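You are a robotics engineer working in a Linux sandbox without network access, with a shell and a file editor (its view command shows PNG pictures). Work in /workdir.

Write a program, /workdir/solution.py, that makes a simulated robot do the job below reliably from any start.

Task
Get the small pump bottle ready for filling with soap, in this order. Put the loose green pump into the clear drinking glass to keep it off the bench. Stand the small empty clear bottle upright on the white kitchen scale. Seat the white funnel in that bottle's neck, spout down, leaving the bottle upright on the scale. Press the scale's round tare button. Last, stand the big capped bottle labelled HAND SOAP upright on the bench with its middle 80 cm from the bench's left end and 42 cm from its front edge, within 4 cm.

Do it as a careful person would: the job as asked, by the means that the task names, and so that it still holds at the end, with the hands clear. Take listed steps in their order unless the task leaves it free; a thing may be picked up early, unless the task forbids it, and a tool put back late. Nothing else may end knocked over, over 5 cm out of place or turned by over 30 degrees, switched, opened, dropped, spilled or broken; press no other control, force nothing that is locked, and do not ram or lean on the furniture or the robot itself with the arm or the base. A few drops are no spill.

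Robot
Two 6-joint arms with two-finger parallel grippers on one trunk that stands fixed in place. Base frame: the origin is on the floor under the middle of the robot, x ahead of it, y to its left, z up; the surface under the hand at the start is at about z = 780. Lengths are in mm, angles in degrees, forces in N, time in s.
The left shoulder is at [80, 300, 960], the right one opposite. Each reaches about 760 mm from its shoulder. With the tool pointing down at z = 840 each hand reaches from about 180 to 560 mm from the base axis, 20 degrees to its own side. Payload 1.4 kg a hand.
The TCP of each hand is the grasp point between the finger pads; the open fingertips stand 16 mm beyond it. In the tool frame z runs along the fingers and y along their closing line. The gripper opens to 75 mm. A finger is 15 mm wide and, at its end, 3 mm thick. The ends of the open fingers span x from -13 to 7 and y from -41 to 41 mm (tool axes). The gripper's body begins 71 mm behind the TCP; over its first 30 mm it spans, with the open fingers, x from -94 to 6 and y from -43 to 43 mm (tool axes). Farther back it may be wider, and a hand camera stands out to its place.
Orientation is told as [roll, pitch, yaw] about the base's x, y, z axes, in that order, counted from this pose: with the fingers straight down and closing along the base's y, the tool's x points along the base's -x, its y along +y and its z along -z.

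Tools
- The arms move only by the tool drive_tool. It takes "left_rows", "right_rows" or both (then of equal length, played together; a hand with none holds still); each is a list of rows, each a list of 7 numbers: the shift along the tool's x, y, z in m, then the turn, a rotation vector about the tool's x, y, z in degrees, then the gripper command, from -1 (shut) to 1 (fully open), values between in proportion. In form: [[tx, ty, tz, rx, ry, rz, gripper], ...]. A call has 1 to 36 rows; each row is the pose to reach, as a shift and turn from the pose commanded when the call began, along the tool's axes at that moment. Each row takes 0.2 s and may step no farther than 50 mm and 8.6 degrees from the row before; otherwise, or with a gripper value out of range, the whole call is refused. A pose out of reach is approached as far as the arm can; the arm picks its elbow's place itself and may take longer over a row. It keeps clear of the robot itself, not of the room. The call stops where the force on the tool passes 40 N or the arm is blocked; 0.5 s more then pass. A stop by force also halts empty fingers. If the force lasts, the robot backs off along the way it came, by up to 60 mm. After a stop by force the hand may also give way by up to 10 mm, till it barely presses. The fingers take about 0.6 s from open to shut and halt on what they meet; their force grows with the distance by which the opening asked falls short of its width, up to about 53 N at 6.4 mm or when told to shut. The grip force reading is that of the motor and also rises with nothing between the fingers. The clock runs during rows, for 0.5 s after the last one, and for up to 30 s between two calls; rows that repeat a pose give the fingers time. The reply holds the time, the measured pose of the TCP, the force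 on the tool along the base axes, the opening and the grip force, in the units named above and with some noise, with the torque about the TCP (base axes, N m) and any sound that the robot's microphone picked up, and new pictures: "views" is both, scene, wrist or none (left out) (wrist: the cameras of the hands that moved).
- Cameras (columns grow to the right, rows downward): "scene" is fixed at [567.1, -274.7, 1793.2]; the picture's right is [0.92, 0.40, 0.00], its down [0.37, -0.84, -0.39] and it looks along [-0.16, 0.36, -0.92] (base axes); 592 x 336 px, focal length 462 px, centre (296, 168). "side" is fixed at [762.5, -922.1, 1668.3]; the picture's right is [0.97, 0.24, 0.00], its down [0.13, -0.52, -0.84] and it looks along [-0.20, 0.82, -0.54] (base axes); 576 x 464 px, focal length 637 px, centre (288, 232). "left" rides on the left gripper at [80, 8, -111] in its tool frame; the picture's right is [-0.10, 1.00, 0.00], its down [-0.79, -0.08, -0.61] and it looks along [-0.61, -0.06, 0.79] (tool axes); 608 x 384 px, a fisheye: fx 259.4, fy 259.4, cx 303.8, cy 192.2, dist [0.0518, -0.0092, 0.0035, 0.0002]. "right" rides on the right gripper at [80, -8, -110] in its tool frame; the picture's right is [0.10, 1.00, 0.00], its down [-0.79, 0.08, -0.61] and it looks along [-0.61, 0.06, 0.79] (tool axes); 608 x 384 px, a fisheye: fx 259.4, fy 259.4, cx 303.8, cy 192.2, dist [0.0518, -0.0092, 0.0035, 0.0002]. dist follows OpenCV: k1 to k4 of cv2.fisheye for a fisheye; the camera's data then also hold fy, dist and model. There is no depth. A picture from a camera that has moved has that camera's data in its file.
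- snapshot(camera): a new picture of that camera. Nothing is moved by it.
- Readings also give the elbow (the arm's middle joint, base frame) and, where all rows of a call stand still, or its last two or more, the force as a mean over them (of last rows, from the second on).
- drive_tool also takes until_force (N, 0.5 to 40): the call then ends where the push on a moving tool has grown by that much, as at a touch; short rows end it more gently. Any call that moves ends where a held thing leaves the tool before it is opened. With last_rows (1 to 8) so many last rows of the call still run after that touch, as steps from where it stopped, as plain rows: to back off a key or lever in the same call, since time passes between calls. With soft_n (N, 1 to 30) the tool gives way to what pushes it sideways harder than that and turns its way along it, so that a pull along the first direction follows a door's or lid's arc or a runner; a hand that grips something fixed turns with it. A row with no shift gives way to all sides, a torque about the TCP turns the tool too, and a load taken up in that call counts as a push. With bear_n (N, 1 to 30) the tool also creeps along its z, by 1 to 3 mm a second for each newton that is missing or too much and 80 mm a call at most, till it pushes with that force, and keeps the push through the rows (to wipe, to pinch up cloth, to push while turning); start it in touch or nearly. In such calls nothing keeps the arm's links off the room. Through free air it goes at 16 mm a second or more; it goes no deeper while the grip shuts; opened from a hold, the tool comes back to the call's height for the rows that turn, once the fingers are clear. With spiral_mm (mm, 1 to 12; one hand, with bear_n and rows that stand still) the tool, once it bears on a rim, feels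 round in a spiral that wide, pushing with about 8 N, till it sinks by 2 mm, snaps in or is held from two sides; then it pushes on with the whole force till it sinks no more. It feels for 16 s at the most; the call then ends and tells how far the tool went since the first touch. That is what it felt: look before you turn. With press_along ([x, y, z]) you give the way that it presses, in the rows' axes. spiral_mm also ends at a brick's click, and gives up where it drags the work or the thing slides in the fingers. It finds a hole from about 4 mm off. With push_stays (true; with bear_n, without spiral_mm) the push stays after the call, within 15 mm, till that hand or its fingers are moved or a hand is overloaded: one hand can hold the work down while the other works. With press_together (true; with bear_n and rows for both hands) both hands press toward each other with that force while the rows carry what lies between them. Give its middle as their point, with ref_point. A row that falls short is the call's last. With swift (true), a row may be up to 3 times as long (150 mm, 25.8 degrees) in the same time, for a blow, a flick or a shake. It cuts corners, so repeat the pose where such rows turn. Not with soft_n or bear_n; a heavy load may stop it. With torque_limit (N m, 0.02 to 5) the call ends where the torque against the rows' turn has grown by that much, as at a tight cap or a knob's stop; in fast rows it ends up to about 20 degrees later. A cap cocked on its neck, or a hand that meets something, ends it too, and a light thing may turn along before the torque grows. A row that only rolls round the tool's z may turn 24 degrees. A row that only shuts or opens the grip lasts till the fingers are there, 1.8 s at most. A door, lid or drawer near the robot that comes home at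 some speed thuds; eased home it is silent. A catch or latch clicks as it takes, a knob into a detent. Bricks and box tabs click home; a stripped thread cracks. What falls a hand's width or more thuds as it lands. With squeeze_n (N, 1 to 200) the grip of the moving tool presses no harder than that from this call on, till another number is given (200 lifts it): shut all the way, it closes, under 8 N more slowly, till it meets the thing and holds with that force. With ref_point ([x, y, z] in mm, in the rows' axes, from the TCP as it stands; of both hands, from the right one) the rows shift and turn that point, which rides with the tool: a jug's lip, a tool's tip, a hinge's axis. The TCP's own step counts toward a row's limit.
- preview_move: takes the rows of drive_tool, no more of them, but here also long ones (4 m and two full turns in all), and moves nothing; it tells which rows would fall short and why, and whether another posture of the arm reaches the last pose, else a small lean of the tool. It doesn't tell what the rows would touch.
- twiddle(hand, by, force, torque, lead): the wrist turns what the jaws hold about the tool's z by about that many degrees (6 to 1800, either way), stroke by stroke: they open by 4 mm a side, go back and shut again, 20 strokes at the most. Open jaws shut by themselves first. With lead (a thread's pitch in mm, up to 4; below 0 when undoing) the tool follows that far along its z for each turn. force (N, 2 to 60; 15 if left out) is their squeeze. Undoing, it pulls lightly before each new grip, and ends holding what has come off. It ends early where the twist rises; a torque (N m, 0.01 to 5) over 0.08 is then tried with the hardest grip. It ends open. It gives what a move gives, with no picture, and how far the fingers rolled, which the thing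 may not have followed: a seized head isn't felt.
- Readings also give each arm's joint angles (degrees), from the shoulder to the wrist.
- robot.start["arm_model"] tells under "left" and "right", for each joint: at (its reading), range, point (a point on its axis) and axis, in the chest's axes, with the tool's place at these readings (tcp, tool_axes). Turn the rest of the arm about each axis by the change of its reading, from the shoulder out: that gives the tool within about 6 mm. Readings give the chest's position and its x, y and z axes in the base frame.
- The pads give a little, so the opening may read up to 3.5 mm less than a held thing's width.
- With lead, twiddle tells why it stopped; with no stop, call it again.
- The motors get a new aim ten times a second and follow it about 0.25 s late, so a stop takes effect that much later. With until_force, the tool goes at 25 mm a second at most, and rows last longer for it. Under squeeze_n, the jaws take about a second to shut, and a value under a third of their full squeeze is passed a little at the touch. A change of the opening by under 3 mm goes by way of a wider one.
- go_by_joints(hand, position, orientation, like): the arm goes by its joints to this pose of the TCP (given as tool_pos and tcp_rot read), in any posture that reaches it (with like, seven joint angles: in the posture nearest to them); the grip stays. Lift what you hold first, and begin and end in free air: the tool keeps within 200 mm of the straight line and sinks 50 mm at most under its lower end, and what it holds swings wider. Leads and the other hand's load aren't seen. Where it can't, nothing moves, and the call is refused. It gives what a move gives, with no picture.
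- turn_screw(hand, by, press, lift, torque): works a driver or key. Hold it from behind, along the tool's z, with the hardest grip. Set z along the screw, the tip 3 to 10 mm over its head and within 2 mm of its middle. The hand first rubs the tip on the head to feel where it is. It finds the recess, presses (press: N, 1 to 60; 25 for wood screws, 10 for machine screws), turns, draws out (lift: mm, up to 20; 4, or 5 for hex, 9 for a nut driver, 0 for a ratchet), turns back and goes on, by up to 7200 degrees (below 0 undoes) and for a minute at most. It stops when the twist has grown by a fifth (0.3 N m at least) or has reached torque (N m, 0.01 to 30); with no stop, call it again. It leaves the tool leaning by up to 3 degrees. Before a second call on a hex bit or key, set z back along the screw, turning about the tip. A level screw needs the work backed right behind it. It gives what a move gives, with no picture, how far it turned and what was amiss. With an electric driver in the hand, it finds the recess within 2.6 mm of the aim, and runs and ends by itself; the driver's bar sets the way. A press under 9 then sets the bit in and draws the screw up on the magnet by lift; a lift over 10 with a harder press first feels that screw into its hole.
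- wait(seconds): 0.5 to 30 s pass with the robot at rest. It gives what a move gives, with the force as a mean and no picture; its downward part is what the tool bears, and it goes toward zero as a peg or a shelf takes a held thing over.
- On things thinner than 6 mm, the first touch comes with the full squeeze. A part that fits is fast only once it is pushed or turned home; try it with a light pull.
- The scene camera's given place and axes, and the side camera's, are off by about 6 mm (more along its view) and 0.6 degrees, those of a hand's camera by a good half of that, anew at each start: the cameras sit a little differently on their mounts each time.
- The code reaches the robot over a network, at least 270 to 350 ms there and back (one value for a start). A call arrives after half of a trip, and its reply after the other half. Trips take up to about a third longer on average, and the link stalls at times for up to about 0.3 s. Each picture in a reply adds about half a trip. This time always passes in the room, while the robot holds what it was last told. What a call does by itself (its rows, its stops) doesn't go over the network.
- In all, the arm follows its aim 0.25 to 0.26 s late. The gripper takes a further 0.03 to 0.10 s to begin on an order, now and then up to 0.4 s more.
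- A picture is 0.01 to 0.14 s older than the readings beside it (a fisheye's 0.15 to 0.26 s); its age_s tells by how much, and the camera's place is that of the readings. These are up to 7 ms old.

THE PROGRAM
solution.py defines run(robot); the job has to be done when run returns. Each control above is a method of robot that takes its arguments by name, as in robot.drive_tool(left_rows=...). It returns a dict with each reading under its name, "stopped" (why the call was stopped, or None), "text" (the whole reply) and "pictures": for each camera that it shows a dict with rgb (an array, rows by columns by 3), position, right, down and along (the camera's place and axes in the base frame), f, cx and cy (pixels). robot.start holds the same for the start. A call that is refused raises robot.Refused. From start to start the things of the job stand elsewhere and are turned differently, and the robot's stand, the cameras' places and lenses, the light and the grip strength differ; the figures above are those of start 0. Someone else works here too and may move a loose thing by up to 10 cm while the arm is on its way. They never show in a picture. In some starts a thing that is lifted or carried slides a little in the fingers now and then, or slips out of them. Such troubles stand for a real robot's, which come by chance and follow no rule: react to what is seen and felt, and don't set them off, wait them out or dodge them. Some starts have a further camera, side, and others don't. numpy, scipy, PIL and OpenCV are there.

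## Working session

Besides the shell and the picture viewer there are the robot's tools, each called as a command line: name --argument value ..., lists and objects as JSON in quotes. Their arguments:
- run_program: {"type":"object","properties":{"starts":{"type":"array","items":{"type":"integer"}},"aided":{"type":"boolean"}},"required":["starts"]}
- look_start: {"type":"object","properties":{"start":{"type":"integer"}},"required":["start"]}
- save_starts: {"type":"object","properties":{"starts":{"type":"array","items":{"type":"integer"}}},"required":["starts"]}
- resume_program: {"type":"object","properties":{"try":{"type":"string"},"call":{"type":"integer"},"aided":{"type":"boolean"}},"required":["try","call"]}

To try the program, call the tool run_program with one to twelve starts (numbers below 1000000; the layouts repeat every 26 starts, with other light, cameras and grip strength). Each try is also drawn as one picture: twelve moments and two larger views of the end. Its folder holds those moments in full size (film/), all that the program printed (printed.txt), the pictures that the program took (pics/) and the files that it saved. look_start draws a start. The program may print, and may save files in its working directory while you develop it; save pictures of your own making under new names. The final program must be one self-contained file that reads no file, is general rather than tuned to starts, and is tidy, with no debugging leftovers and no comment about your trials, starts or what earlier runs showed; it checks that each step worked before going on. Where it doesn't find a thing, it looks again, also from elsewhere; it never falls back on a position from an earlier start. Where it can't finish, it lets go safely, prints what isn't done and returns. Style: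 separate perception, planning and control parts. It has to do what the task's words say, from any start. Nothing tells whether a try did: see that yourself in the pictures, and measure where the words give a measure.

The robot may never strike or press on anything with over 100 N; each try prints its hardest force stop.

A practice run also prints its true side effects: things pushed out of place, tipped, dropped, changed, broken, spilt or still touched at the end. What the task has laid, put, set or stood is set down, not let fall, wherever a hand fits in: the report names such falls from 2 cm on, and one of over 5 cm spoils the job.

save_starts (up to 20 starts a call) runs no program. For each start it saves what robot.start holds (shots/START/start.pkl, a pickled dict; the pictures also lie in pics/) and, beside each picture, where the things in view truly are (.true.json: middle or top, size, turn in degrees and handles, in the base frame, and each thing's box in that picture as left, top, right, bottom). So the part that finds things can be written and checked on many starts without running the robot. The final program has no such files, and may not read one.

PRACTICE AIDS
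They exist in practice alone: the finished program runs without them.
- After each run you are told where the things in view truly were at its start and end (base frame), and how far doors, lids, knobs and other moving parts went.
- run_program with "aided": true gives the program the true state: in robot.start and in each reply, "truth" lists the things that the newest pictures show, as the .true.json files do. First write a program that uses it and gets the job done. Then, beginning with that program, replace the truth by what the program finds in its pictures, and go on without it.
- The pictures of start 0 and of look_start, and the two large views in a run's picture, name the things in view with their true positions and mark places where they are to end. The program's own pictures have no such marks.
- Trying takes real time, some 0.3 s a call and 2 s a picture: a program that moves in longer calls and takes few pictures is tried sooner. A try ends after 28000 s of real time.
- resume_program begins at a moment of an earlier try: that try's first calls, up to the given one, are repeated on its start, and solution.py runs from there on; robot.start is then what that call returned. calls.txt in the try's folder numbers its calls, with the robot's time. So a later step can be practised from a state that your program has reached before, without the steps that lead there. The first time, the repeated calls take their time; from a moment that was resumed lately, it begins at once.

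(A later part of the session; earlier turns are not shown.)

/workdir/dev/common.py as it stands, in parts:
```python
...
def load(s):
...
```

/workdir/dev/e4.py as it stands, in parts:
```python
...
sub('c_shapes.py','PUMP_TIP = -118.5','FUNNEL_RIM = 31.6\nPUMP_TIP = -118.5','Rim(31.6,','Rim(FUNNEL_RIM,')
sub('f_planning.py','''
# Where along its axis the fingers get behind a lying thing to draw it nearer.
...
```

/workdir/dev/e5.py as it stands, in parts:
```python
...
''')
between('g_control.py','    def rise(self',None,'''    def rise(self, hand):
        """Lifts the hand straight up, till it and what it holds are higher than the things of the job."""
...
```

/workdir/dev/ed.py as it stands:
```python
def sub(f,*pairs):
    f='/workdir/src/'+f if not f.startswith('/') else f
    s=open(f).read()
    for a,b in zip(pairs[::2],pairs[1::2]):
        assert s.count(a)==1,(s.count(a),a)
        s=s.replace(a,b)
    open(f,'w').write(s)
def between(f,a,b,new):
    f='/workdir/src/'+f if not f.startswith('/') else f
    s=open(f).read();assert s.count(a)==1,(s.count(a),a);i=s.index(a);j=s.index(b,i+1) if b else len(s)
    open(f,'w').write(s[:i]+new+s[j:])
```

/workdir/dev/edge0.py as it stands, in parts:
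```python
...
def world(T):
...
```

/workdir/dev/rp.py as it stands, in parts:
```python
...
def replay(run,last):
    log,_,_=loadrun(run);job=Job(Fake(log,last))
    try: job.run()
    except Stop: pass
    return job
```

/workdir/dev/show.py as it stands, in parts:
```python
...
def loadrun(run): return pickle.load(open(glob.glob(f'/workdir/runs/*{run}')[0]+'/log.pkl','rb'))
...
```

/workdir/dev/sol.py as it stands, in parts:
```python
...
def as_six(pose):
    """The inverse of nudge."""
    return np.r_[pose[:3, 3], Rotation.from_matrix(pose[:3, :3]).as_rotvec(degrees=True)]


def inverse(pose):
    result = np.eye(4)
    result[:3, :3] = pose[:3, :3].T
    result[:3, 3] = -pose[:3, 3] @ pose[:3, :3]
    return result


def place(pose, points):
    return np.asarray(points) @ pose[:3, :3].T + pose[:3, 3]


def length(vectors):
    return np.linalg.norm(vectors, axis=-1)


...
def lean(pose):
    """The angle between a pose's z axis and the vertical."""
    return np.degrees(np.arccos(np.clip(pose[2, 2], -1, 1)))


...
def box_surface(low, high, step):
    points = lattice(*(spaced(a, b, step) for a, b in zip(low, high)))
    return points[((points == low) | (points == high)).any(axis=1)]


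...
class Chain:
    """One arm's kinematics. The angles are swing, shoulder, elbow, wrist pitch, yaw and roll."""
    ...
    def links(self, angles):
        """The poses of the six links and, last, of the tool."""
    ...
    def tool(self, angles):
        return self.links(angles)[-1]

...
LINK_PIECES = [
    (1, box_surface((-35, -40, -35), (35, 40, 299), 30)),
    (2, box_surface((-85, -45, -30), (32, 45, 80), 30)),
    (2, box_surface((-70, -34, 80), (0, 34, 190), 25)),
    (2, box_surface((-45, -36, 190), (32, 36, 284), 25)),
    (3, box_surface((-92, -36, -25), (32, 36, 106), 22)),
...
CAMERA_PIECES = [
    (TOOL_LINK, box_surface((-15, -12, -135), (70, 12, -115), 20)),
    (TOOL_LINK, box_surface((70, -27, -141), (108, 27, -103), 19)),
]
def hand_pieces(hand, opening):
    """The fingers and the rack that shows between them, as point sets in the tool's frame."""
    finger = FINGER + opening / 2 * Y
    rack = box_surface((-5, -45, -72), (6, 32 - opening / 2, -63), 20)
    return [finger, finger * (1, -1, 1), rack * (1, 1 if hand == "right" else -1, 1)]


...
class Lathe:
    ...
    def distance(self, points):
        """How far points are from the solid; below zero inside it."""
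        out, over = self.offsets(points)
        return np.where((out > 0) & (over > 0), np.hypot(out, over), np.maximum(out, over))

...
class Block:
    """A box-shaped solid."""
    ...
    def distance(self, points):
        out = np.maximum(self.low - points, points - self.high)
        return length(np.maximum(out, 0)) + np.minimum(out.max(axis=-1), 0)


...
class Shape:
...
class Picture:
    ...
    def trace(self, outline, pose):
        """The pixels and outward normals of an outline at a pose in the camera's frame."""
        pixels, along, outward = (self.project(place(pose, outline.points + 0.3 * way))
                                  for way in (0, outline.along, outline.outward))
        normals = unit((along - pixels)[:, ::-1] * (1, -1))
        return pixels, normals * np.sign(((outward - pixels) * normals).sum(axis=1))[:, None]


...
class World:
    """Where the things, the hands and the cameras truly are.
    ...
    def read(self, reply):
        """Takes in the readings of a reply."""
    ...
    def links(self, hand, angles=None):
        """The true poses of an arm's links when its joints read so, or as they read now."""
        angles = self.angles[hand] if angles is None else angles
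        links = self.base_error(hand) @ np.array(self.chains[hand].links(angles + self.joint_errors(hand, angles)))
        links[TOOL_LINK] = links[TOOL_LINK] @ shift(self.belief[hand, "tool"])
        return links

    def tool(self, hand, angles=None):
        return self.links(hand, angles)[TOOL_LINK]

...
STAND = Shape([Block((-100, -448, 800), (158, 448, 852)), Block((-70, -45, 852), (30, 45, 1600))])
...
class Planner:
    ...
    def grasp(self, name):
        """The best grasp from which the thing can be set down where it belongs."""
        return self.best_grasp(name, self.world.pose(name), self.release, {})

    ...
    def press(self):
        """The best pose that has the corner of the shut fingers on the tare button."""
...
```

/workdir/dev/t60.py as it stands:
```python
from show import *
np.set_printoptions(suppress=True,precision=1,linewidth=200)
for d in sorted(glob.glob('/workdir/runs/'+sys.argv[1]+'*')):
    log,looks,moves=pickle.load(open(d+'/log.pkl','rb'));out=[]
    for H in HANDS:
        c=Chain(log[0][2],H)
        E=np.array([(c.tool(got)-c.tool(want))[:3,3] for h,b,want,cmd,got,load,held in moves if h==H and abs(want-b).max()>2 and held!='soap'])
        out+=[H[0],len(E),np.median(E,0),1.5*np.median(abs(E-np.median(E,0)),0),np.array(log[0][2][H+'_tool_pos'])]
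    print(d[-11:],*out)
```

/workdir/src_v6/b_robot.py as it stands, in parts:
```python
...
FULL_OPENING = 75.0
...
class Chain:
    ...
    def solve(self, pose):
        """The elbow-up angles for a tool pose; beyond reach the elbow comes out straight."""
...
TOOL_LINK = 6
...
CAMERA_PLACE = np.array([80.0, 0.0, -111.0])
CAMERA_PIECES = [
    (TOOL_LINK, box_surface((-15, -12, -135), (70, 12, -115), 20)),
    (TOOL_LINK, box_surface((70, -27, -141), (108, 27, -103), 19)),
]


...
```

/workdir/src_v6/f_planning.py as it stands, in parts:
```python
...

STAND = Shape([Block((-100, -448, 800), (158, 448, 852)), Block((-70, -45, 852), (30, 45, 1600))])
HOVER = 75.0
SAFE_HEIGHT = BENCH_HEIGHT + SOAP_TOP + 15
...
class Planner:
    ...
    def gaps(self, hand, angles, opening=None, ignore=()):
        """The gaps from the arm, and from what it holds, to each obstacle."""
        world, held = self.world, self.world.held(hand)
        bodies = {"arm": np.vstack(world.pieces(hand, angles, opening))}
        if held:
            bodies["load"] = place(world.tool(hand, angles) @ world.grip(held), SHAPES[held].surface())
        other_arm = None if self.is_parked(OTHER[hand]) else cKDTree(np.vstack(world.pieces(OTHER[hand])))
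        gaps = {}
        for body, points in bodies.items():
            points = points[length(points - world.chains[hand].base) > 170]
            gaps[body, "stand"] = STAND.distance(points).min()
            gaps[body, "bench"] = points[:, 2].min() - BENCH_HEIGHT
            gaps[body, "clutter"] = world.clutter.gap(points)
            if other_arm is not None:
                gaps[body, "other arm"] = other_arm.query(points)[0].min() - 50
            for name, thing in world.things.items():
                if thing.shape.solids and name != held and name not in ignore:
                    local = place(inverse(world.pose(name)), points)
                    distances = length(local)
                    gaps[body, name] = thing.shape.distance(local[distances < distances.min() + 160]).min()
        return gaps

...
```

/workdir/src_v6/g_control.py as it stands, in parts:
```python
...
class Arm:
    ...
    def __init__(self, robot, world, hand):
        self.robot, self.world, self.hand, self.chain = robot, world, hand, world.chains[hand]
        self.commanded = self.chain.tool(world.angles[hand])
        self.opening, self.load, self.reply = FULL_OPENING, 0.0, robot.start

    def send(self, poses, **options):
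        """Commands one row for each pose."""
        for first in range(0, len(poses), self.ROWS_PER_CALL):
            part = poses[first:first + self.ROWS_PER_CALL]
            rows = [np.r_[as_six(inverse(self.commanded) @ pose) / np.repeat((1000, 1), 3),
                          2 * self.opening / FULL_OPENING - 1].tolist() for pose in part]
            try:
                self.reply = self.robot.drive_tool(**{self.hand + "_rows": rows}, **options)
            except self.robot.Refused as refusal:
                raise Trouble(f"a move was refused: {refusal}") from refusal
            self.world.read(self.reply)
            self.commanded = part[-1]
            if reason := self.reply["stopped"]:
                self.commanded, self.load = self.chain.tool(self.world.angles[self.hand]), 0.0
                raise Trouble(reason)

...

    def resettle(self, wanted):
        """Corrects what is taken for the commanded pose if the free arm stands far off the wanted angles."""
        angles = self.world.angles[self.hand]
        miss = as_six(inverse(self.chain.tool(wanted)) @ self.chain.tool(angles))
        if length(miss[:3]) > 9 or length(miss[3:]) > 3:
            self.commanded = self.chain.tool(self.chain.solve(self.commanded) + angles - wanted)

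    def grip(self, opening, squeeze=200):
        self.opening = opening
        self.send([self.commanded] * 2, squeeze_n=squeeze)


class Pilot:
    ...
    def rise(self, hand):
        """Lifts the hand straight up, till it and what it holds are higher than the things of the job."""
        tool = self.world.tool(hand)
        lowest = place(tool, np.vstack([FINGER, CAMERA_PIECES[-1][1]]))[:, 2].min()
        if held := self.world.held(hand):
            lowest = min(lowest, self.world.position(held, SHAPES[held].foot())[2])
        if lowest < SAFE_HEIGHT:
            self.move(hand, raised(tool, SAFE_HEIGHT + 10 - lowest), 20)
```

View /workdir/runs/029_start66/film.png

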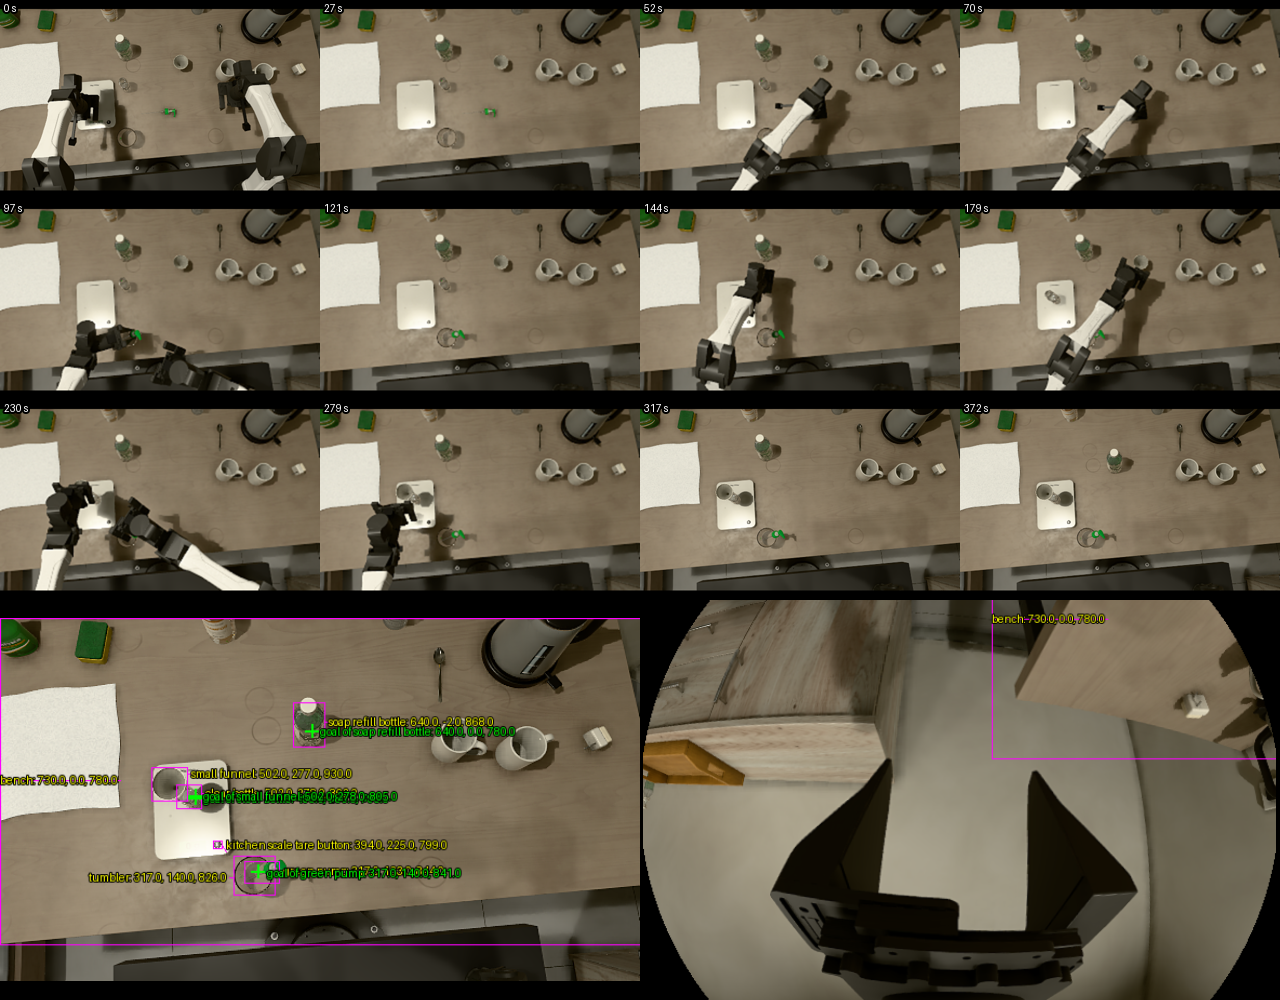

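```bash
cd /workdir/dev; grep "TEXT" /workdir/runs/029_start66/trace.txt | cut -c1-600; ./trs 029_start66 5 26; python t60.py 029; grep -l "out of reach" /workdir/runs/02[579]*/trace.txt
```

```text
  7 TEXT None ["left hand out of reach, approached as far as the arm can: row 16 (row 16: the arm would meet the robot's body; short by 20.0 mm and 6.0 degrees)"]
149 TEXT None ['heard: click']
 5 look right [-6.5 -5.5 -4.6] fro0.88 sca0.77 soa0.64 pum0.80 fun0.86 gla0.82 bot0.63
 5 ALIGN left
 6 move right t 26.8 [ 73.5 -520.7 1044.9] err [-1.4 1. -0.2] F [-0.4 -1.7 0.7] w 74.9
 7 TEXT None ["left hand out of reach, approached as far as the arm can: row 16 (row 16: the arm would meet the robot's body; short by 20.0 mm and 6.0 degrees)"
 7 move left t 30.9 [238.9 257.2 988.9] err [20. 37. 10.3] F [0.5 0.8 1.8] w 74.9
 8 look left [-5.4 6.4 -6.1] fro0.98 sca0.83 soa0.54 pum0.76 gla0.82 bot0.58
 8 FIND_END
 9 move left t 35.2 [ 199. 493.1 1041.4] err [ 0.8 -0.6 -0.1] F [-0.3 -2.3 -3.1] w 74.9
 10 look left [-0.6 -6. 1. ] sca0.93
 10 find end left 0.58[206. 808.] 0.23[ 206. 1217.] 0.20[207. 848.] 0.17[211. 762.]
 10 look left [-0. -0. 0.] end0.81
 11 move left t 38.3 [ 75.2 514. 1042.4] err [ 1.6 0.3 -0. ] F [1.1 0.5 1.9] w 74.9
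 12 look scene 0 fro0.95 sca0.78 soa0.64 pum0.74 fun0.91 gla0.96 bot0.45
 12 look scene 0 fro0.95 sca0.79 soa0.64 pum0.75 fun0.91 gla0.96 bot0.45
 12 BRING pump
 12 plan grasp pump ('left', 1.5, 'tilt', 10)
 12 PICK pump
 12 APPROACH pump
 13 move left t 45.9 [414.2 -10.4 918.4] err [-4.1 -1.8 -1.9] F [ 4.2 -3.5 2.4] w 49.9
 14 look left [ 0.7 1.2 -5.6] fro0.92 pum0.70 fun0.82
 15 move left t 48.7 [412. -17.5 867.5] err [-3.7 0. -8.8] F [ 4.9 -3.4 0.9] w 49.9
 16 look left [ 0.2 -0.1 -0.6] fro0.90 pum0.73 fun0.82
 17 move left t 51.6 [411.7 -25.5 835.7] err [-2.2 -1.1 -1.4] F [-0.6 0.8 0.8] w 49.9
 18 move left t 53.2 [412.3 -25.4 835.7] err [-1.7 -1. -1.3] F [-5.4 5.4 -0.3] w 49.9
 19 look left [-0.4 -0.5 0.5] fro0.90 pum0.65 fun0.85
 20 move left t 56.1 [409.2 -30.2 799.9] err [-3.2 -0.3 -2.9] F [-1.8 3.5 0.9] w 49.9
 21 move left t 57.7 [410.2 -30. 800.2] err [-2.2 -0.1 -2.6] F [-5. 5.8 0.5] w 49.9
 22 move left t 59.4 [410.9 -30.6 801.6] err [-1.5 -0.6 -1.2] F [-5. 4.8 0. ] w 49.9
 23 move left t 61.0 [411.8 -31. 801.6] err [-0.6 -1. -1.2] F [-3.2 2.4 -0.1] w 49.9
 24 look left [-0.8 -0.3 -0.5] fro0.92 pum0.68 fun0.84
 25 move left t 63.3 [410. -29.7 799.9] err [-2.2 -0.3 -3.2] F [ 3.8 -3.6 -0.9] w 49.9
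 26 move left t 64.9 [410.1 -28.8 801.7] err [-2.1 0.6 -1.4] F [-0.8 0.6 -1.2] w 49.9
029_start57 l 33 [-0.4  0.2  0.6] [0.8 0.9 0.9] [398.5 303.  885.9] r 21 [0.2 0.2 0.6] [0.5 0.7 0.7] [ 398.9 -299.1  884.6]
029_start58 l 22 [-0.4 -0.2  0.7] [1.  0.6 0.5] [396.8 299.6 885. ] r 30 [-0.2  0.2  0.4] [0.7 0.8 1.3] [ 397.4 -299.8  884.1]
029_start59 l 22 [-0.4 -0.2  0.6] [0.8 0.8 1.1] [396.2 301.7 885.7] r 29 [-0.1  0.3  0.5] [0.7 0.5 0.7] [ 398.1 -300.9  884.8]
029_start60 l 15 [-1.  -0.7  0.3] [1.1 1.5 0.6] [393.9 297.9 891. ] r 38 [0.  0.1 0.5] [0.9 0.5 1.1] [ 397.3 -299.8  884.1]
029_start61 l 25 [-0.2 -0.4  0.5] [0.6 0.7 1. ] [399.1 300.9 886.2] r 38 [-0.5  0.1  0.3] [0.9 0.5 0.8] [ 397.  -299.3  884.7]
029_start62 l 10 [0.4 0.2 0.7] [0.7 1.7 1.1] [398.  301.9 884.4] r 45 [-0.4  0.1 -0.3] [0.9 0.5 0.6] [ 395.6 -300.4  874.7]
029_start63 l 14 [-1.  -0.1  0.5] [1.3 0.4 1.9] [396.9 299.7 885.4] r 38 [0.2 0.5 0.3] [1.  0.8 0.7] [ 397.1 -302.3  884.5]
029_start64 l 12 [-0.5 -0.3  0.3] [0.9 0.6 0.7] [393.6 300.2 892.2] r 38 [ 0.1 -0.1  0.3] [0.7 0.5 0.9] [ 396.2 -300.6  884.3]
029_start65 l 23 [ 0.3 -0.7  0.9] [1.7 0.8 2.3] [399.1 299.2 885.1] r 29 [0.3 0.2 0. ] [1.  0.9 1.7] [ 397.7 -301.3  884.2]
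029_start66 l 45 [-0.2 -1.1 -1.5] [1.5 1.5 1.2] [398.  299.8 885.5] r 7 [-1.4  0.5  1. ] [1.5 1.  1. ] [ 398.1 -300.6  884.6]
029_start67 l 45 [-0.2 -0.   0.5] [1.1 0.6 1.5] [394.2 299.5 888.9] r 7 [-0.9  0.7  1.3] [0.5 1.9 0.6] [ 396.6 -303.1  884.2]
029_start68 l 13 [ 0.1 -0.   0.9] [0.4 0.7 1.2] [397.8 300.9 885. ] r 37 [-0.2  0.2  0.5] [0.7 0.7 1.1] [ 396.8 -300.5  884.2]
/workdir/runs/025_start40/trace.txt
/workdir/runs/025_start41/trace.txt
/workdir/runs/027_start47/trace.txt
/workdir/runs/027_start52/trace.txt
/workdir/runs/029_start66/trace.txt
```

```bash
cd /workdir/dev; grep -A1 "out of reach" /workdir/runs/0{19,20,21,25,27,29}*/trace.txt | cut -c15-400; cat t60.py; cat show.py | head -30
```

```text
019_start14/trace.txt:  7 TEXT None ["left hand out of reach, approached as far as the arm can: row 17 (row 17: the arm would meet the robot's body; short by 16.0 mm and 5.0 degrees)"]
019_start14/trace.txt-  7   move left t 34.0 [236.5 235.2 985.9] err [ 9.4 19.1  7. ] F [2.  1.2 2. ] w 75.0

019_start15/trace.txt:  7 TEXT None ["left hand out of reach, approached as far as the arm can: row 17 (row 17: the arm would meet the robot's body; short by 3.0 mm and 1.0 degrees)"]
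019_start15/trace.txt-  7   move left t 29.9 [234.3 221.6 982.6] err [4.9 5.9 3.5] F [ 1.6  3.4 -1. ] w 75.0

019_start20/trace.txt:147 TEXT None ['right hand out of reach, approached as far as the arm can: row 1 (row 1: joint 4 at its end (1 is at the shoulder); short by 5.0 mm and 2.0 degrees)']
019_start20/trace.txt-147   move right t 334.7 [ 464.8 -302.5  967.2] err [23.2  3.4  1.4] F [-1.4 -0.6 -6.5] w 31.7

019_start20/trace.txt:149 TEXT None ['right hand out of reach, approached as far as the arm can: row 1 (row 1: joint 4 at its end (1 is at the shoulder); short by 11.0 mm and 1.0 degrees)']
019_start20/trace.txt-149   move right t 337.0 [ 470.8 -304.7  963.8] err [ 5.7 -1.8 16.8] F [-3.6  0.3  0.8] w 31.7

020_start0/trace.txt:  7 TEXT None ["left hand out of reach, approached as far as the arm can: row 16 (row 16: the arm would meet the robot's body; short by 7.0 mm and 2.0 degrees)"]
020_start0/trace.txt-  7   move left t 32.2 [239.  241.9 986. ] err [14.3 25.9  7.2] F [1.1 1.7 0.4] w 75.1

021_start25/trace.txt:143 TEXT None ["left hand out of reach, approached as far as the arm can: row 7 (row 7: the arm would meet the robot's body; short by 7.0 mm and 1.0 degrees)"]
021_start25/trace.txt-143   move left t 328.3 [182.7 255.3 963.4] err [ 26.  -15.5  31.5] F [ 1.3 -0.9  2.9] w 49.7

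025_start40/trace.txt:  7 TEXT None ["left hand out of reach, approached as far as the arm can: row 16 (row 16: the arm would meet the robot's body; short by 16.0 mm and 5.0 degrees)"]
025_start40/trace.txt-  7   move left t 31.0 [236.7 250.8 988.6] err [15.3 32.1  9.9] F [0.7 0.5 1.4] w 75.1

025_start41/trace.txt:  7 TEXT None ["left hand out of reach, approached as far as the arm can: row 16 (row 16: the arm would meet the robot's body; short by 13.0 mm and 4.0 degrees)"]
025_start41/trace.txt-  7   move left t 31.3 [238.1 248.9 987.8] err [14.5 29.9  8.9] F [1.6 2.3 1.9] w 75.1

027_start47/trace.txt:108 TEXT None ["left hand out of reach, approached as far as the arm can: row 4 (row 4: the arm would meet the robot's body; short by 4.0 mm and 0.0 degrees)"]
027_start47/trace.txt-108   move left t 242.7 [297.8 334.2 815.3] err [-0.7  0.2  7.4] F [-2.  -0.5  8.3] w 0.0

027_start52/trace.txt:  7 TEXT None ["left hand out of reach, approached as far as the arm can: row 16 (row 16: the arm would meet the robot's body; short by 18.0 mm and 6.0 degrees)"]
027_start52/trace.txt-  7   move left t 29.4 [237.8 257.4 989.3] err [16.  36.4 10.2] F [0.  1.1 2.1] w 74.9

029_start66/trace.txt:  7 TEXT None ["left hand out of reach, approached as far as the arm can: row 16 (row 16: the arm would meet the robot's body; short by 20.0 mm and 6.0 degrees)"]
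029_start66/trace.txt-  7   move left t 30.9 [238.9 257.2 988.9] err [20.  37.  10.3] F [0.5 0.8 1.8] w 74.9
from show import *
np.set_printoptions(suppress=True,precision=1,linewidth=200)
for d in sorted(glob.glob('/workdir/runs/'+sys.argv[1]+'*')):
    log,looks,moves=pickle.load(open(d+'/log.pkl','rb'));out=[]
    for H in HANDS:
        c=Chain(log[0][2],H)
        E=np.array([(c.tool(got)-c.tool(want))[:3,3] for h,b,want,cmd,got,load,held in moves if h==H and abs(want-b).max()>2 and held!='soap'])
        out+=[H[0],len(E),np.median(E,0),1.5*np.median(abs(E-np.median(E,0)),0),np.array(log[0][2][H+'_tool_pos'])]
    print(d[-11:],*out)
from dbg import *
import sys
def loadrun(run): return pickle.load(open(glob.glob(f'/workdir/runs/*{run}')[0]+'/log.pkl','rb'))
def draw(log,look,name=None,size=int(os.environ.get("SZ",360))):
    i,c,cam,P,sup,op,tools=look;pic=Picture(c,next(l[2]['pictures'][c] for l in log[i::-1] if c in l[2]['pictures']))
    if name: im=crop(pic,cam,P[name],SHAPES[name],size,1.5)
    else:
        im=pic.rgb.astype(np.uint8);pic.open=np.unpackbits(op)[:pic.open.size].reshape(pic.open.shape)
        for n,p in P.items():
            if n not in SHAPES: continue
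            rel=inverse(cam)@p;px,_=pic.trace(SHAPES[n].outline(inverse(rel)[:3,3]),rel);px=px[pic.shows(px)];px=px[np.unique(px//5,axis=0,return_index=True)[1]].round().astype(int);im[px[:,1],px[:,0]]=(255,0,255)
        if c in HANDS: im=im[::-1,::-1].copy()
    cv2.putText(im,str(i),(4,16),0,.55,(255,255,0),1);return im
if __name__=='__main__':
    ims=[];name=None
    for a in sys.argv[1:]:
        if '_' in a: log,looks,_=loadrun(a)
        elif a.isdigit(): ims.append(draw(log,min(looks[::-1],key=lambda l:abs(l[0]-int(a))),name))
        else: name=None if a=='all' else a
    save('a.png',mosaic(ims,min(len(ims),5 if max(i.shape[1] for i in ims)<400 else 3)))
```

```bash
cd /workdir/dev; export OMP_NUM_THREADS=1; cat > t61.py <<'EOF'
from show import *
np.set_printoptions(suppress=True,precision=1,linewidth=200)
def info(c,H,a,op):
    L=c.links(a)
    P=[(l,place(L[l],p)) for l,p in CAMERA_PIECES+LINK_PIECES+[(6,p) for p in hand_pieces(H,op)]]
    far=[p for l,p in P if l>=3]
    ped=np.array([c.base+z*Z for z in range(-108,21,4)])
    up=np.array([place(L[1],z*Z) for z in range(0,200,4)])
    return 'ped',np.array([cKDTree(ped).query(p)[0].min() for p in far]).round(),'upper',round(min(cKDTree(up).query(p)[0].min() for p in far)),'stand',round(min(STAND.distance(p).min() for p in far))
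for run,i in [('019_start14',7),('019_start15',7),('021_start25',143),('027_start47',108),('029_start66',7)]:
    log,looks,moves=loadrun(run);H='left';c=Chain(log[0][2],H);w=World(log[0][2]);w.read(log[i][2])
    print(run,i,w.angles[H],round(180-lean(c.tool(w.angles[H]))),*info(c,H,w.angles[H],w.opening[H]))
best=[]
for d in sorted(glob.glob('/workdir/runs/02[79]*')):
    log,looks,moves=pickle.load(open(d+'/log.pkl','rb'));w=World(log[0][2])
    for i,l in enumerate(log):
        if l[0]=='drive_tool':
            H='left' if 'left_rows' in l[1] else 'right';w.read(l[2]);r=info(w.chains[H],H,w.angles[H],w.opening[H])
            best.append((r[1].min(),r[3],r[5],d[-11:],i,H,w.angles[H]))
for k in range(3):
    print()
    for b in sorted(best,key=lambda b:b[k])[:8]: print(*b)
EOF
python t61.py
```

```text
019_start14 7 [-19.8 -48.6 124.1  64.2   0.2  -0.6] 40 ped [ 77.  40. 160. 160. 142. 152. 153. 148.] upper 39 stand 137
019_start15 7 [-23.9 -47.8 124.6  63.1   0.4   0.1] 40 ped [ 78.  41. 160. 161. 143. 154. 154. 150.] upper 39 stand 131
021_start25 143 [-21.3 -40.3 120.5  82.8  -2.4  -9.9] 17 ped [ 75.  49. 150. 136. 109. 107. 117. 108.] upper 21 stand 93
027_start47 108 [  6.6  -9.3 143.4  17.4  -2.7  -2.1] 29 ped [109.  72. 138. 170. 181. 195. 195. 195.] upper 91 stand -1
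029_start66 7 [-13.5 -49.3 123.5  65.7  -0.1  -0.4] 40 ped [ 76.  40. 160. 159. 141. 150. 150. 146.] upper 39 stand 143

36.0 40 140 027_start55 28 left [-34.5 -54.5 122.   67.9   6.3   6.8]
39.0 39 142 027_start52 7 left [-13.4 -49.7 123.5  65.9   0.1  -0.1]
40.0 39 143 029_start66 7 left [-13.5 -49.3 123.5  65.7  -0.1  -0.4]
55.0 52 115 029_start57 7 left [-44.2 -42.7 123.9  58.9  -0.2  -0.3]
63.0 62 114 027_start47 7 left [ 40.9 -48.4 122.5  84.6  34.9  56.4]
65.0 62 130 027_start48 7 left [-34.8 -38.9 123.   56.   -0.3  -0.3]
72.0 57 49 027_start47 102 left [  5.9 -19.4 136.1  34.6  -3.   -2.6]
72.0 91 -1 027_start47 107 left [  6.5  -9.3 143.3  17.6  -2.9  -2.2]

39.0 39 142 027_start52 7 left [-13.4 -49.7 123.5  65.9   0.1  -0.1]
40.0 39 143 029_start66 7 left [-13.5 -49.3 123.5  65.7  -0.1  -0.4]
36.0 40 140 027_start55 28 left [-34.5 -54.5 122.   67.9   6.3   6.8]
55.0 52 115 029_start57 7 left [-44.2 -42.7 123.9  58.9  -0.2  -0.3]
72.0 56 54 027_start47 109 left [  6.5 -20.  135.2  36.1  -2.6  -1.9]
72.0 57 49 027_start47 102 left [  5.9 -19.4 136.1  34.6  -3.   -2.6]
78.0 59 76 029_start57 39 right [ 26.8 -43.2 137.1  34.6 -21.9 -17.3]
63.0 62 114 027_start47 7 left [ 40.9 -48.4 122.5  84.6  34.9  56.4]

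72.0 91 -1 027_start47 107 left [  6.5  -9.3 143.3  17.6  -2.9  -2.2]
72.0 91 -1 027_start47 108 left [  6.6  -9.3 143.4  17.4  -2.7  -2.1]
73.0 85 7 027_start47 106 left [  6.4 -11.1 142.2  20.5  -2.9  -2.3]
73.0 75 20 027_start47 104 left [  6.2 -13.9 140.3  25.1  -2.9  -2.5]
127.0 122 30 029_start62 37 right [-14.3   5.4 135.   57.2 -54.4  74. ]
131.0 111 35 027_start51 34 left [-22.5 -16.9 143.    2.9 -34.5 -21.8]
131.0 111 35 027_start51 37 left [-22.5 -16.7 143.1   2.7 -34.5 -21.7]
131.0 122 36 029_start62 34 right [-14.3   5.4 134.9  57.2 -54.5  73.9]
```

```bash
cd /workdir/dev; export OMP_NUM_THREADS=1; sed -n 1,130p ../src/c_shapes.py; cat ../src/e_finder.py
```

```text
# ======================================================================================
# The things' shapes, and the outlines by which they show in a picture
# ======================================================================================

DARKER, LIGHTER, DARK_LINE, LIGHT_LINE, ANY_EDGE, GREY_EDGE, GREEN_EDGE, RIM = range(8)


@dataclass
class Outline:
    """Points on a thing, the ways along and out of its outline there, and how each one looks."""
    points: np.ndarray
    along: np.ndarray
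    outward: np.ndarray
    cues: np.ndarray

    @staticmethod
    def level(points, outward, cue):
        outward = np.broadcast_to(outward, np.shape(points))
        return Outline(np.asarray(points), np.cross(Z, outward), outward, np.full(len(points), cue))

    @staticmethod
    def ring(radius, centre, cue):
        return Outline.level(radius * circle(96) + centre, circle(96), cue)

    @staticmethod
    def line(first, last, outward, cue, step=2.0):
        points = spaced(first, last, step)[1:-1]
        along, outward = (np.tile(way, (len(points), 1)) for way in (unit(points[1] - points[0]), outward))
        return Outline(points, along, outward, np.full(len(points), cue))

    @staticmethod
    def rectangle(half, corner, centre, cue, step):
        inner = np.r_[np.subtract(half, corner), 0]
        parts = [Outline.line(centre + way * (inner + corner) - np.cross(Z, way) * inner,
                              centre + way * (inner + corner) + np.cross(Z, way) * inner, way, cue, step)
                 for way in (X, Y, -X, -Y)]
        if corner:
            ways = place(turn(7.5 * Z), circle(24))
            parts.append(Outline.level(centre + np.sign(ways) * inner + corner * ways, ways, cue))
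        return Outline.joined(parts)

    @staticmethod
    def joined(parts):
        return Outline(*(np.concatenate(column) for column in zip(*(vars(part).values() for part in parts))))

    def only(self, which):
        return Outline(*(column[which] for column in vars(self).values()))

    def outline(self, eye):
        """A mark looks the same from anywhere."""
        return self


class Lathe:
    """A round solid from (height, radius) rows; a third column is the radius along y of an oval."""

    def __init__(self, profile, cue=None, opaque=False, pose=np.eye(4), outlined_below=np.inf):
        profile = np.array(profile, float)
        self.heights, self.radii = profile[:, 0], profile[:, 1:].max(axis=1)
        self.cue, self.opaque, self.pose, self.outlined_below = cue, opaque, pose, outlined_below
        corners = np.vstack([self.heights[0] * Z, profile[:, [1, -1, 0]], self.heights[-1] * Z])
        rings = np.vstack([spaced(a, b, 2.5)[:-1] for a, b in itertools.pairwise(corners)] + [corners[-1]])
        mesh = place(pose, rings[:, None] * (circle(60) + Z))
        following = np.roll(mesh, -1, axis=1)
        self.normals = unit(np.cross(following[1:] - mesh[:-1], mesh[1:] - following[:-1]))
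        self.ring_edges = (mesh[1:-1] + following[1:-1]) / 2
        self.side_edges = (following[:-1] + following[1:]) / 2
        self.surface = mesh[::3, ::4].reshape(-1, 3)

    def outline(self, eye):
        """The mesh edges between a face turned toward the eye and one turned away from it."""
        parts = []
        for points, first, second in ((self.ring_edges, self.normals[:-1], self.normals[1:]),
                                      (self.side_edges, self.normals, np.roll(self.normals, -1, axis=1))):
            sight = eye - points
            a, b = (first * sight).sum(axis=-1), (second * sight).sum(axis=-1)
            edge = (a * b < 0) & (points[..., 2] < self.outlined_below)
            outward = unit(first[edge] * abs(b[edge, None]) + second[edge] * abs(a[edge, None]))
            parts.append(Outline(points[edge], unit(np.cross(outward, sight[edge])), outward,
                                 np.full(edge.sum(), self.cue)))
        return Outline.joined(parts)

    def offsets(self, points):
        """How far points lie outside the solid's side, and beyond its ends."""
        points = place(inverse(self.pose), points)
        height = points[..., 2]
        return (length(points[..., :2]) - np.interp(height, self.heights, self.radii),
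                np.maximum(self.heights[0] - height, height - self.heights[-1]))

    def distance(self, points):
        """How far points are from the solid; below zero inside it."""
        out, over = self.offsets(points)
        return np.where((out > 0) & (over > 0), np.hypot(out, over), np.maximum(out, over))

    def wall_distance(self, points):
        """How far points are from the side, as if the solid were hollow and open."""
        out, over = self.offsets(points)
        return np.hypot(out, np.maximum(over, 0))


class Block:
    """A box-shaped solid."""
    cue, opaque = None, False

    def __init__(self, low, high):
        self.low, self.high = np.array(low, float), np.array(high, float)
        self.surface = lattice(*zip(low, high))

    def distance(self, points):
        out = np.maximum(self.low - points, points - self.high)
        return length(np.maximum(out, 0)) + np.minimum(out.max(axis=-1), 0)


class Rim:
    """The edge of an opaque thing's opening."""

    def __init__(self, radius, height):
        self.ring, self.centre = Outline.ring(radius, height * Z, RIM), height * Z

    def outline(self, eye):
        """From below only the near arc shows; from barely above, the far one outshines it."""
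        elevation = unit(eye - self.centre)[2]
        near = ((eye - self.ring.points) * self.ring.outward).sum(axis=1) > 0
        return self.ring if elevation > 0.06 else self.ring.only(near == (elevation < 0))


@dataclass
class Shape:
    solids: list
    marks: list = field(default_factory=list)
def ramp(values, low, high):
    return np.clip((values - low) / (high - low), 0, 1).astype(np.float32)


class Finder:
    """Searches one picture for things whose place is not known."""

    FARTHEST = 950.0

    def __init__(self, world, picture, earlier=None):
        self.world, self.picture = world, copy.copy(picture)
        self.picture.open = picture.open.copy()
        camera = world.camera(picture)
        self.eye, self.back = camera[:3, 3], inverse(camera)
        busy = cv2.GaussianBlur(length(picture.grey_curve), (0, 0), 1.2)
        light, warmth, green = (cv2.GaussianBlur(image, (0, 0), 1.0)
                                for image in (np.log(picture.grey + 12), picture.warmth, picture.greenness))
        bench = self.pixels(lattice(spaced(350, 750, 12), spaced(-350, 350, 12), [BENCH_HEIGHT]))
        bench = bench[picture.shows(bench)]
        usual = [np.median(picture.sample(image, bench) if len(bench) > 50 else image)
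                 for image in (light, warmth, green, busy)]
        light, warmth, green, busy = light - usual[0], warmth - usual[1], green - usual[2], busy - usual[3]
        grey = ramp(-warmth, 0.01, 0.045) * ramp(-green, -0.15, -0.1) * ramp(light, -1.3, -0.9)
        self.tints = {"grey": grey, "white": grey * ramp(light, -0.1, 0.3), "greenish": ramp(green, 0.08, 0.18),
                      "green": ramp(green, 0.25, 0.55), "busy": ramp(busy, 0.004, 0.03),
                      "wood": ramp(warmth, -0.075, -0.04) * ramp(-warmth, -0.3, -0.2) * ramp(light, -1.3, -0.9)}
        self.tints["changed"] = np.ones_like(grey)
        if earlier:
            ratio = cv2.GaussianBlur(np.log((picture.rgb + 12) / (earlier.rgb + 12)), (0, 0), 0.8)
            change = cv2.GaussianBlur(length(ratio - np.median(ratio, axis=(0, 1))), (0, 0), 1.5)
            self.tints["changed"] = ramp(change - 1.5 * np.median(change), 0.01, 0.07)
        self.tints.update({"not " + name: 1 - tint for name, tint in self.tints.items()})

    def pixels(self, points):
        return self.picture.project(place(self.back, points))

    def rate(self, name, look, rest, spots):
        """How much the picture looks like the thing resting so at each of the spots."""
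        picture, scores = self.picture, np.ones(len(spots))
        for patch in look.patches:
            alive = scores > 0
            pixels = self.pixels(spots[alive, None] + place(rest, patch.points))
            values = picture.sample(self.tints[patch.tint], pixels, cv2.INTER_LINEAR)
            scores[alive] *= 1 - patch.weight * (1 - np.where(picture.shows(pixels), values, 0.4).mean(axis=1))
            scores[scores < 0.17] = 0
        alive = np.flatnonzero(scores)
        tiles = (spots[alive] // (0.15 * (self.eye[2] - BENCH_HEIGHT))) @ (1000, 1, 0)
        for tile in np.unique(tiles):
            group = alive[tiles == tile]
            pose = shift(spots[group].mean(axis=0)) @ rest
            eye = place(inverse(pose), self.eye)
            outline = SHAPES[name].outline(eye)
            pixels, normals = picture.trace(outline, self.back @ pose)
            keep = np.unique(pixels // max(2, np.ptp(pixels, axis=0).max() / 25), axis=0, return_index=True)[1]
            keep = keep[~SHAPES[name].hides(outline.points[keep], eye)]
            pixels = self.pixels(place(rest, outline.points[keep])[:, None] + spots[group])
            edges = soft(picture.responses(outline.cues[keep], pixels, normals[keep, None]), 0.05)
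            edges = np.where(picture.shows(pixels), edges, 0.25)
            scores[group] = np.sqrt(scores[group]) * edges.sum(axis=0) / max(len(edges), 1)
        return scores

    def spots(self, look, near, within):
        """A grid over the bench around a place, as far as the look's first tint shows close by."""
        steps = spaced(-1.5 * within, 1.5 * within, look.grid)
        spots = self.world.grounded(near + lattice(steps, steps, [0]))
        spots = spots[(self.world.depth(spots) > 20) & (length(spots[:, :2]) < self.FARTHEST)]
        patch, shown = look.patches[0], np.zeros(len(spots), bool)
        for angle in look.turns[::1 + len(look.turns) * len(patch.points) // 100]:
            pixels = self.pixels(spots[:, None] + place(turn(angle * Z) @ look.rest, patch.points))
            values = self.picture.sample(self.tints[patch.tint], pixels, cv2.INTER_LINEAR)
            shown |= (values * self.picture.shows(pixels)).mean(axis=1) > 0.25
        return spots[shown]

    def find(self, name, looks, near, within):
        """The likeliest poses of a thing with their scores, best first; a score halves at that distance."""
        found = [(score / (1 + (length(pose[:2, 3] - near[:2]) / within) ** 2), pose)
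                 for look in looks for score, pose in self.best(name, look, self.spots(look, near, within), look.turns)]
        return sorted(found, key=lambda result: -result[0])

    def find_front(self):
        return self.best("front", FRONT_LOOK, spaced(0, 450, 4)[:, None] * X + BENCH_HEIGHT * Z, FRONT_LOOK.turns)

    def find_end(self):
        """Where the front edge meets the bench's left end."""
        front = self.world.pose("front")
        return self.best("end", END_LOOK, place(front, spaced(200, 1400, 2)[:, None] * Y), [bearing(front[:3, 0])])

    def best(self, name, look, spots, turns):
        scores = np.array([self.rate(name, look, turn(angle * Z) @ look.rest, spots) for angle in turns])
        found = []
        while len(found) < 6 and scores.any():
            which, spot = np.unravel_index(scores.argmax(), scores.shape)
            found.append(self.refine(name, look, turns[which], spots[spot]))
            scores[:, length(spots - spots[spot]) < 25] = 0
        return sorted(found, key=lambda result: -result[0])

    def refine(self, name, look, angle, spot):
        steps = np.linspace(-look.grid, look.grid, 7)
        spots = spot + lattice(steps, steps, [0])
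        results = []
        for extra in np.linspace(-0.5, 0.5, 5) * (look.turns[1] - look.turns[0]) if len(look.turns) > 1 else [0]:
            rest = turn((angle + extra) * Z) @ look.rest
            scores = self.rate(name, look, rest, spots)
            results.append((scores.max(), shift(spots[scores.argmax()]) @ rest))
        return max(results, key=lambda result: result[0])

    def map_clutter(self):
        """Marks the columns on the bench that show no wood from their foot up, and nothing ruled out."""
        clutter = self.world.clutter
        spots, heights = clutter.spots(), np.arange(0, 200, 20)
        pixels = self.pixels(spots[:, None] + heights[:, None] * Z)
        filled = self.picture.shows(pixels) & (self.picture.sample(self.tints["wood"], pixels, cv2.INTER_LINEAR) < 0.5)
        filled[self.world.depth(spots) < 20] = False
        tops = ndimage.grey_opening(20.0 * filled.cumprod(axis=1).sum(axis=1).reshape(clutter.CELLS), 3)
        clutter.heights = ndimage.grey_dilation(np.where(tops > 0, BENCH_HEIGHT + tops, 0), 5)

    def rule_out(self, names):
        """Keeps known things from being taken for others."""
        for name in names:
            for solid in SHAPES[name].solids:
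                self.picture.cover(place(self.back @ self.world.pose(name), solid.surface), 1)
```

```bash
cd /workdir/dev; export OMP_NUM_THREADS=1; python - <<'EOF'
from ed import *
sub('f_planning.py','''STAND = Shape([Block((-100, -448, 800), (158, 448, 852)), Block((-70, -45, 852), (30, 45, 1600))])
''','''STAND = Shape([Block((-100, -448, 800), (158, 448, 852)), Block((-70, -45, 852), (30, 45, 1600)),
               Block((15, 255, 852), (105, 345, 960)), Block((15, -345, 852), (105, -255, 960))])
UPPER_ARM = Block((-42, -45, -45), (42, 45, 299))
''',
'''        gaps = {}
        for body, points in bodies.items():''','''        links = world.links(hand, angles)
        camera = place(links[TOOL_LINK], CAMERA_BODY)
        gaps = {("camera", "robot"): np.minimum(STAND.distance(camera),
                                                UPPER_ARM.distance(place(inverse(links[1]), camera))).min()}
        for body, points in bodies.items():''')
sub('b_robot.py','''CAMERA_PIECES = [
    (TOOL_LINK, box_surface((-15, -12, -135), (70, 12, -115), 20)),
    (TOOL_LINK, box_surface((70, -27, -141), (108, 27, -103), 19)),
]
''','''CAMERA_BODY = box_surface((70, -27, -141), (108, 27, -103), 19)
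CAMERA_PIECES = [(TOOL_LINK, box_surface((-15, -12, -135), (70, 12, -115), 20)), (TOOL_LINK, CAMERA_BODY)]
''')
sub('g_control.py','CAMERA_PIECES[-1][1]','CAMERA_BODY',
'''        self.opening, self.load, self.reply = FULL_OPENING, 0.0, robot.start
''','''        self.opening, self.load, self.reply = FULL_OPENING, 0.0, robot.start
        self.free_moves = np.inf
''',
'''            self.commanded = part[-1]
''','''            self.commanded = part[-1]
            if self.reply["stopped"] or "out of reach" in self.reply["text"]:
                self.free_moves = 0
''')
between('g_control.py','    def resettle(self, wanted):','    def grip(self','''    def resettle(self, wanted):
        """After a stop or a row that fell short, learns the commanded pose again from how free moves end."""
        angles = self.world.angles[self.hand]
        miss = as_six(inverse(self.chain.tool(wanted)) @ self.chain.tool(angles))
        if length(miss[:3]) > 9 or length(miss[3:]) > 3:
            self.free_moves = 0
        self.commanded = self.chain.tool(self.chain.solve(self.commanded) + (angles - wanted) / max(self.free_moves, 1))
        self.free_moves += 1

''')
EOF
python build.py hook.py; cat rp.py; cat stub.py | head -60; python - <<'EOF'
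import sys; sys.path.insert(0,'/workdir/dev')
from show import *
log,_,_=loadrun('029_start66');print(Chain(log[0][2],'left').base)
EOF
```

```text
from show import *
np.set_printoptions(suppress=True,precision=1,linewidth=200)
class Stop(BaseException): pass
class Fake:
    class Refused(Exception): pass
    def __init__(s,log,last): s.log=log;s.i=0;s.last=last;s.start=log[0][2]
    def __getattr__(s,n):
        if n.startswith('__'): raise AttributeError(n)
        def f(**k):
            s.i+=1
            if s.i>s.last: raise Stop()
            assert s.log[s.i][0]==n,(s.i,n,s.log[s.i][0])
            return s.log[s.i][2]
        return f
def replay(run,last):
    log,_,_=loadrun(run);job=Job(Fake(log,last))
    try: job.run()
    except Stop: pass
    return job
ARM_MODEL={'left': {'point': [[60.0, 300.0, -40.9]]}, 'right': {'point': [[60.0, -300.0, -40.9]]}}
[ 60.1 300.1 960.2]
```

```bash
cd /workdir/dev; export OMP_NUM_THREADS=1; cat > t62.py <<'EOF'
from rp import *
from multiprocessing import Pool
def f(d):
    run=d.split('/')[-1]
    tr=open(d+'/trace.txt').read().split('\n')
    n=int([l for l in tr if 'BRING pump' in l][0].split()[0])
    old=[' '.join(l.split()[2:]).replace("'",'').replace('tilt, ','') for l in tr if ' plan ' in l]
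    try: job=replay(run,n)
    except AssertionError as e: return run+' mismatch'
    P=job.planner;out=[]
    for name in ('pump','bottle','press','soap'):
        r=P.press() if name=='press' else P.grasp(name)
        s=f"({r.hand}, {r.cost:.1f}, {round(180-lean(r.tool))})" if r else 'None'
        o=[x for x in old if name in x][0].split(name)[1].strip()
        if o!=s: out.append(f'{name} {o}->{s}')
    return run+' '+'; '.join(out)
ds=sorted(sum((glob.glob('/workdir/runs/'+a+'*') for a in sys.argv[1:]),[]))
with Pool(2) as p:
    for r in p.imap(f,ds): print(r)
EOF
python t62.py 027 029
```

```text
027_start33 bottle (left, 0.4, 40)->(left, 0.3, 40); press (left, 0.3, 30)->(left, 0.0, 30); soap (right, 2.7, 85)->(right, 3.7, 90)
027_start42 bottle (right, 1.5, 55)->(right, 1.3, 50); press (left, 0.2, 30)->(left, 0.0, 30); soap (right, 4.7, 95)->None
027_start47 press (left, 0.1, 30)->(left, 0.8, 15)
027_start48 bottle (left, 3.0, 25)->(left, 0.8, 25); press (left, 0.4, 35)->(left, 0.3, 35); soap (right, 1.8, 70)->(right, 2.1, 70)
027_start49 soap (left, 1.8, 70)->(left, 2.3, 70)
027_start50 press (left, 0.3, 30)->(left, 0.0, 30); soap (right, 2.0, 75)->(right, 2.7, 75)
027_start51 bottle (left, 0.0, 35)->(left, 0.5, 35)
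027_start52 soap (left, 1.1, 55)->(left, 1.5, 60)
027_start53 bottle (right, 1.8, 60)->(right, 2.5, 60); press (left, 4.0, 50)->(left, 0.3, 30); soap (right, 4.6, 95)->(right, 11.5, 95)
027_start54 press (left, 0.9, 35)->(left, 0.7, 30); soap (left, 1.0, 55)->(left, 1.8, 55)
027_start55 bottle (left, 0.7, 35)->(left, 0.2, 40); press (right, 4.6, 50)->(left, 0.5, 30); soap (right, 2.2, 80)->(right, 3.1, 85)
027_start56 bottle (right, 0.3, 35)->(right, 0.0, 35); press (left, 0.1, 30)->(left, 0.0, 30); soap (right, 1.6, 65)->(right, 2.0, 70)
029_start57 pump (right, 0.4, 10)->(right, 0.9, 20); press (left, 0.3, 30)->(left, 0.0, 30)
029_start58 bottle (left, 0.8, 50)->(left, 0.6, 45); press (left, 0.2, 30)->(left, 0.0, 30); soap (right, 1.8, 70)->(right, 2.5, 75)
029_start59 bottle (left, 0.3, 40)->(left, 0.2, 40); press (left, 0.2, 30)->(left, 0.0, 30); soap (right, 2.7, 85)->(right, 3.6, 90)
029_start60 bottle (right, 2.2, 60)->(right, 2.6, 60); press (left, 0.1, 30)->(left, 0.0, 30); soap (right, 5.5, 95)->None
029_start61 pump (right, 0.1, 0)->(right, 0.4, 0); press (left, 0.1, 30)->(left, 0.0, 30); soap (right, 1.5, 65)->(right, 1.8, 65)
029_start62 bottle (right, 0.5, 35)->(right, 0.0, 35); press (right, 0.8, 35)->(left, 0.5, 40)
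029_start63 bottle (right, 1.0, 45)->(right, 0.7, 40); press (left, 0.2, 30)->(left, 0.0, 30); soap (right, 2.0, 75)->(right, 4.2, 75)
029_start64 bottle (right, 1.2, 55)->(right, 1.4, 55); press (left, 0.6, 40)->(left, 0.0, 30); soap (right, 3.9, 90)->(right, 5.8, 95)
029_start65 press (left, 0.1, 30)->(left, 0.0, 30); soap (right, 2.0, 75)->(right, 2.3, 75)
029_start66 press (left, 0.6, 30)->(left, 0.5, 30); soap (left, 1.4, 60)->(left, 1.5, 60)
029_start67 press (left, 0.2, 35)->(left, 0.0, 30); soap (left, 1.5, 65)->(left, 2.0, 65)
029_start68 bottle (right, 1.2, 55)->(right, 1.0, 50); press (left, 0.3, 30)->(left, 0.0, 30); soap (right, 5.2, 95)->(right, 13.1, 95)
```

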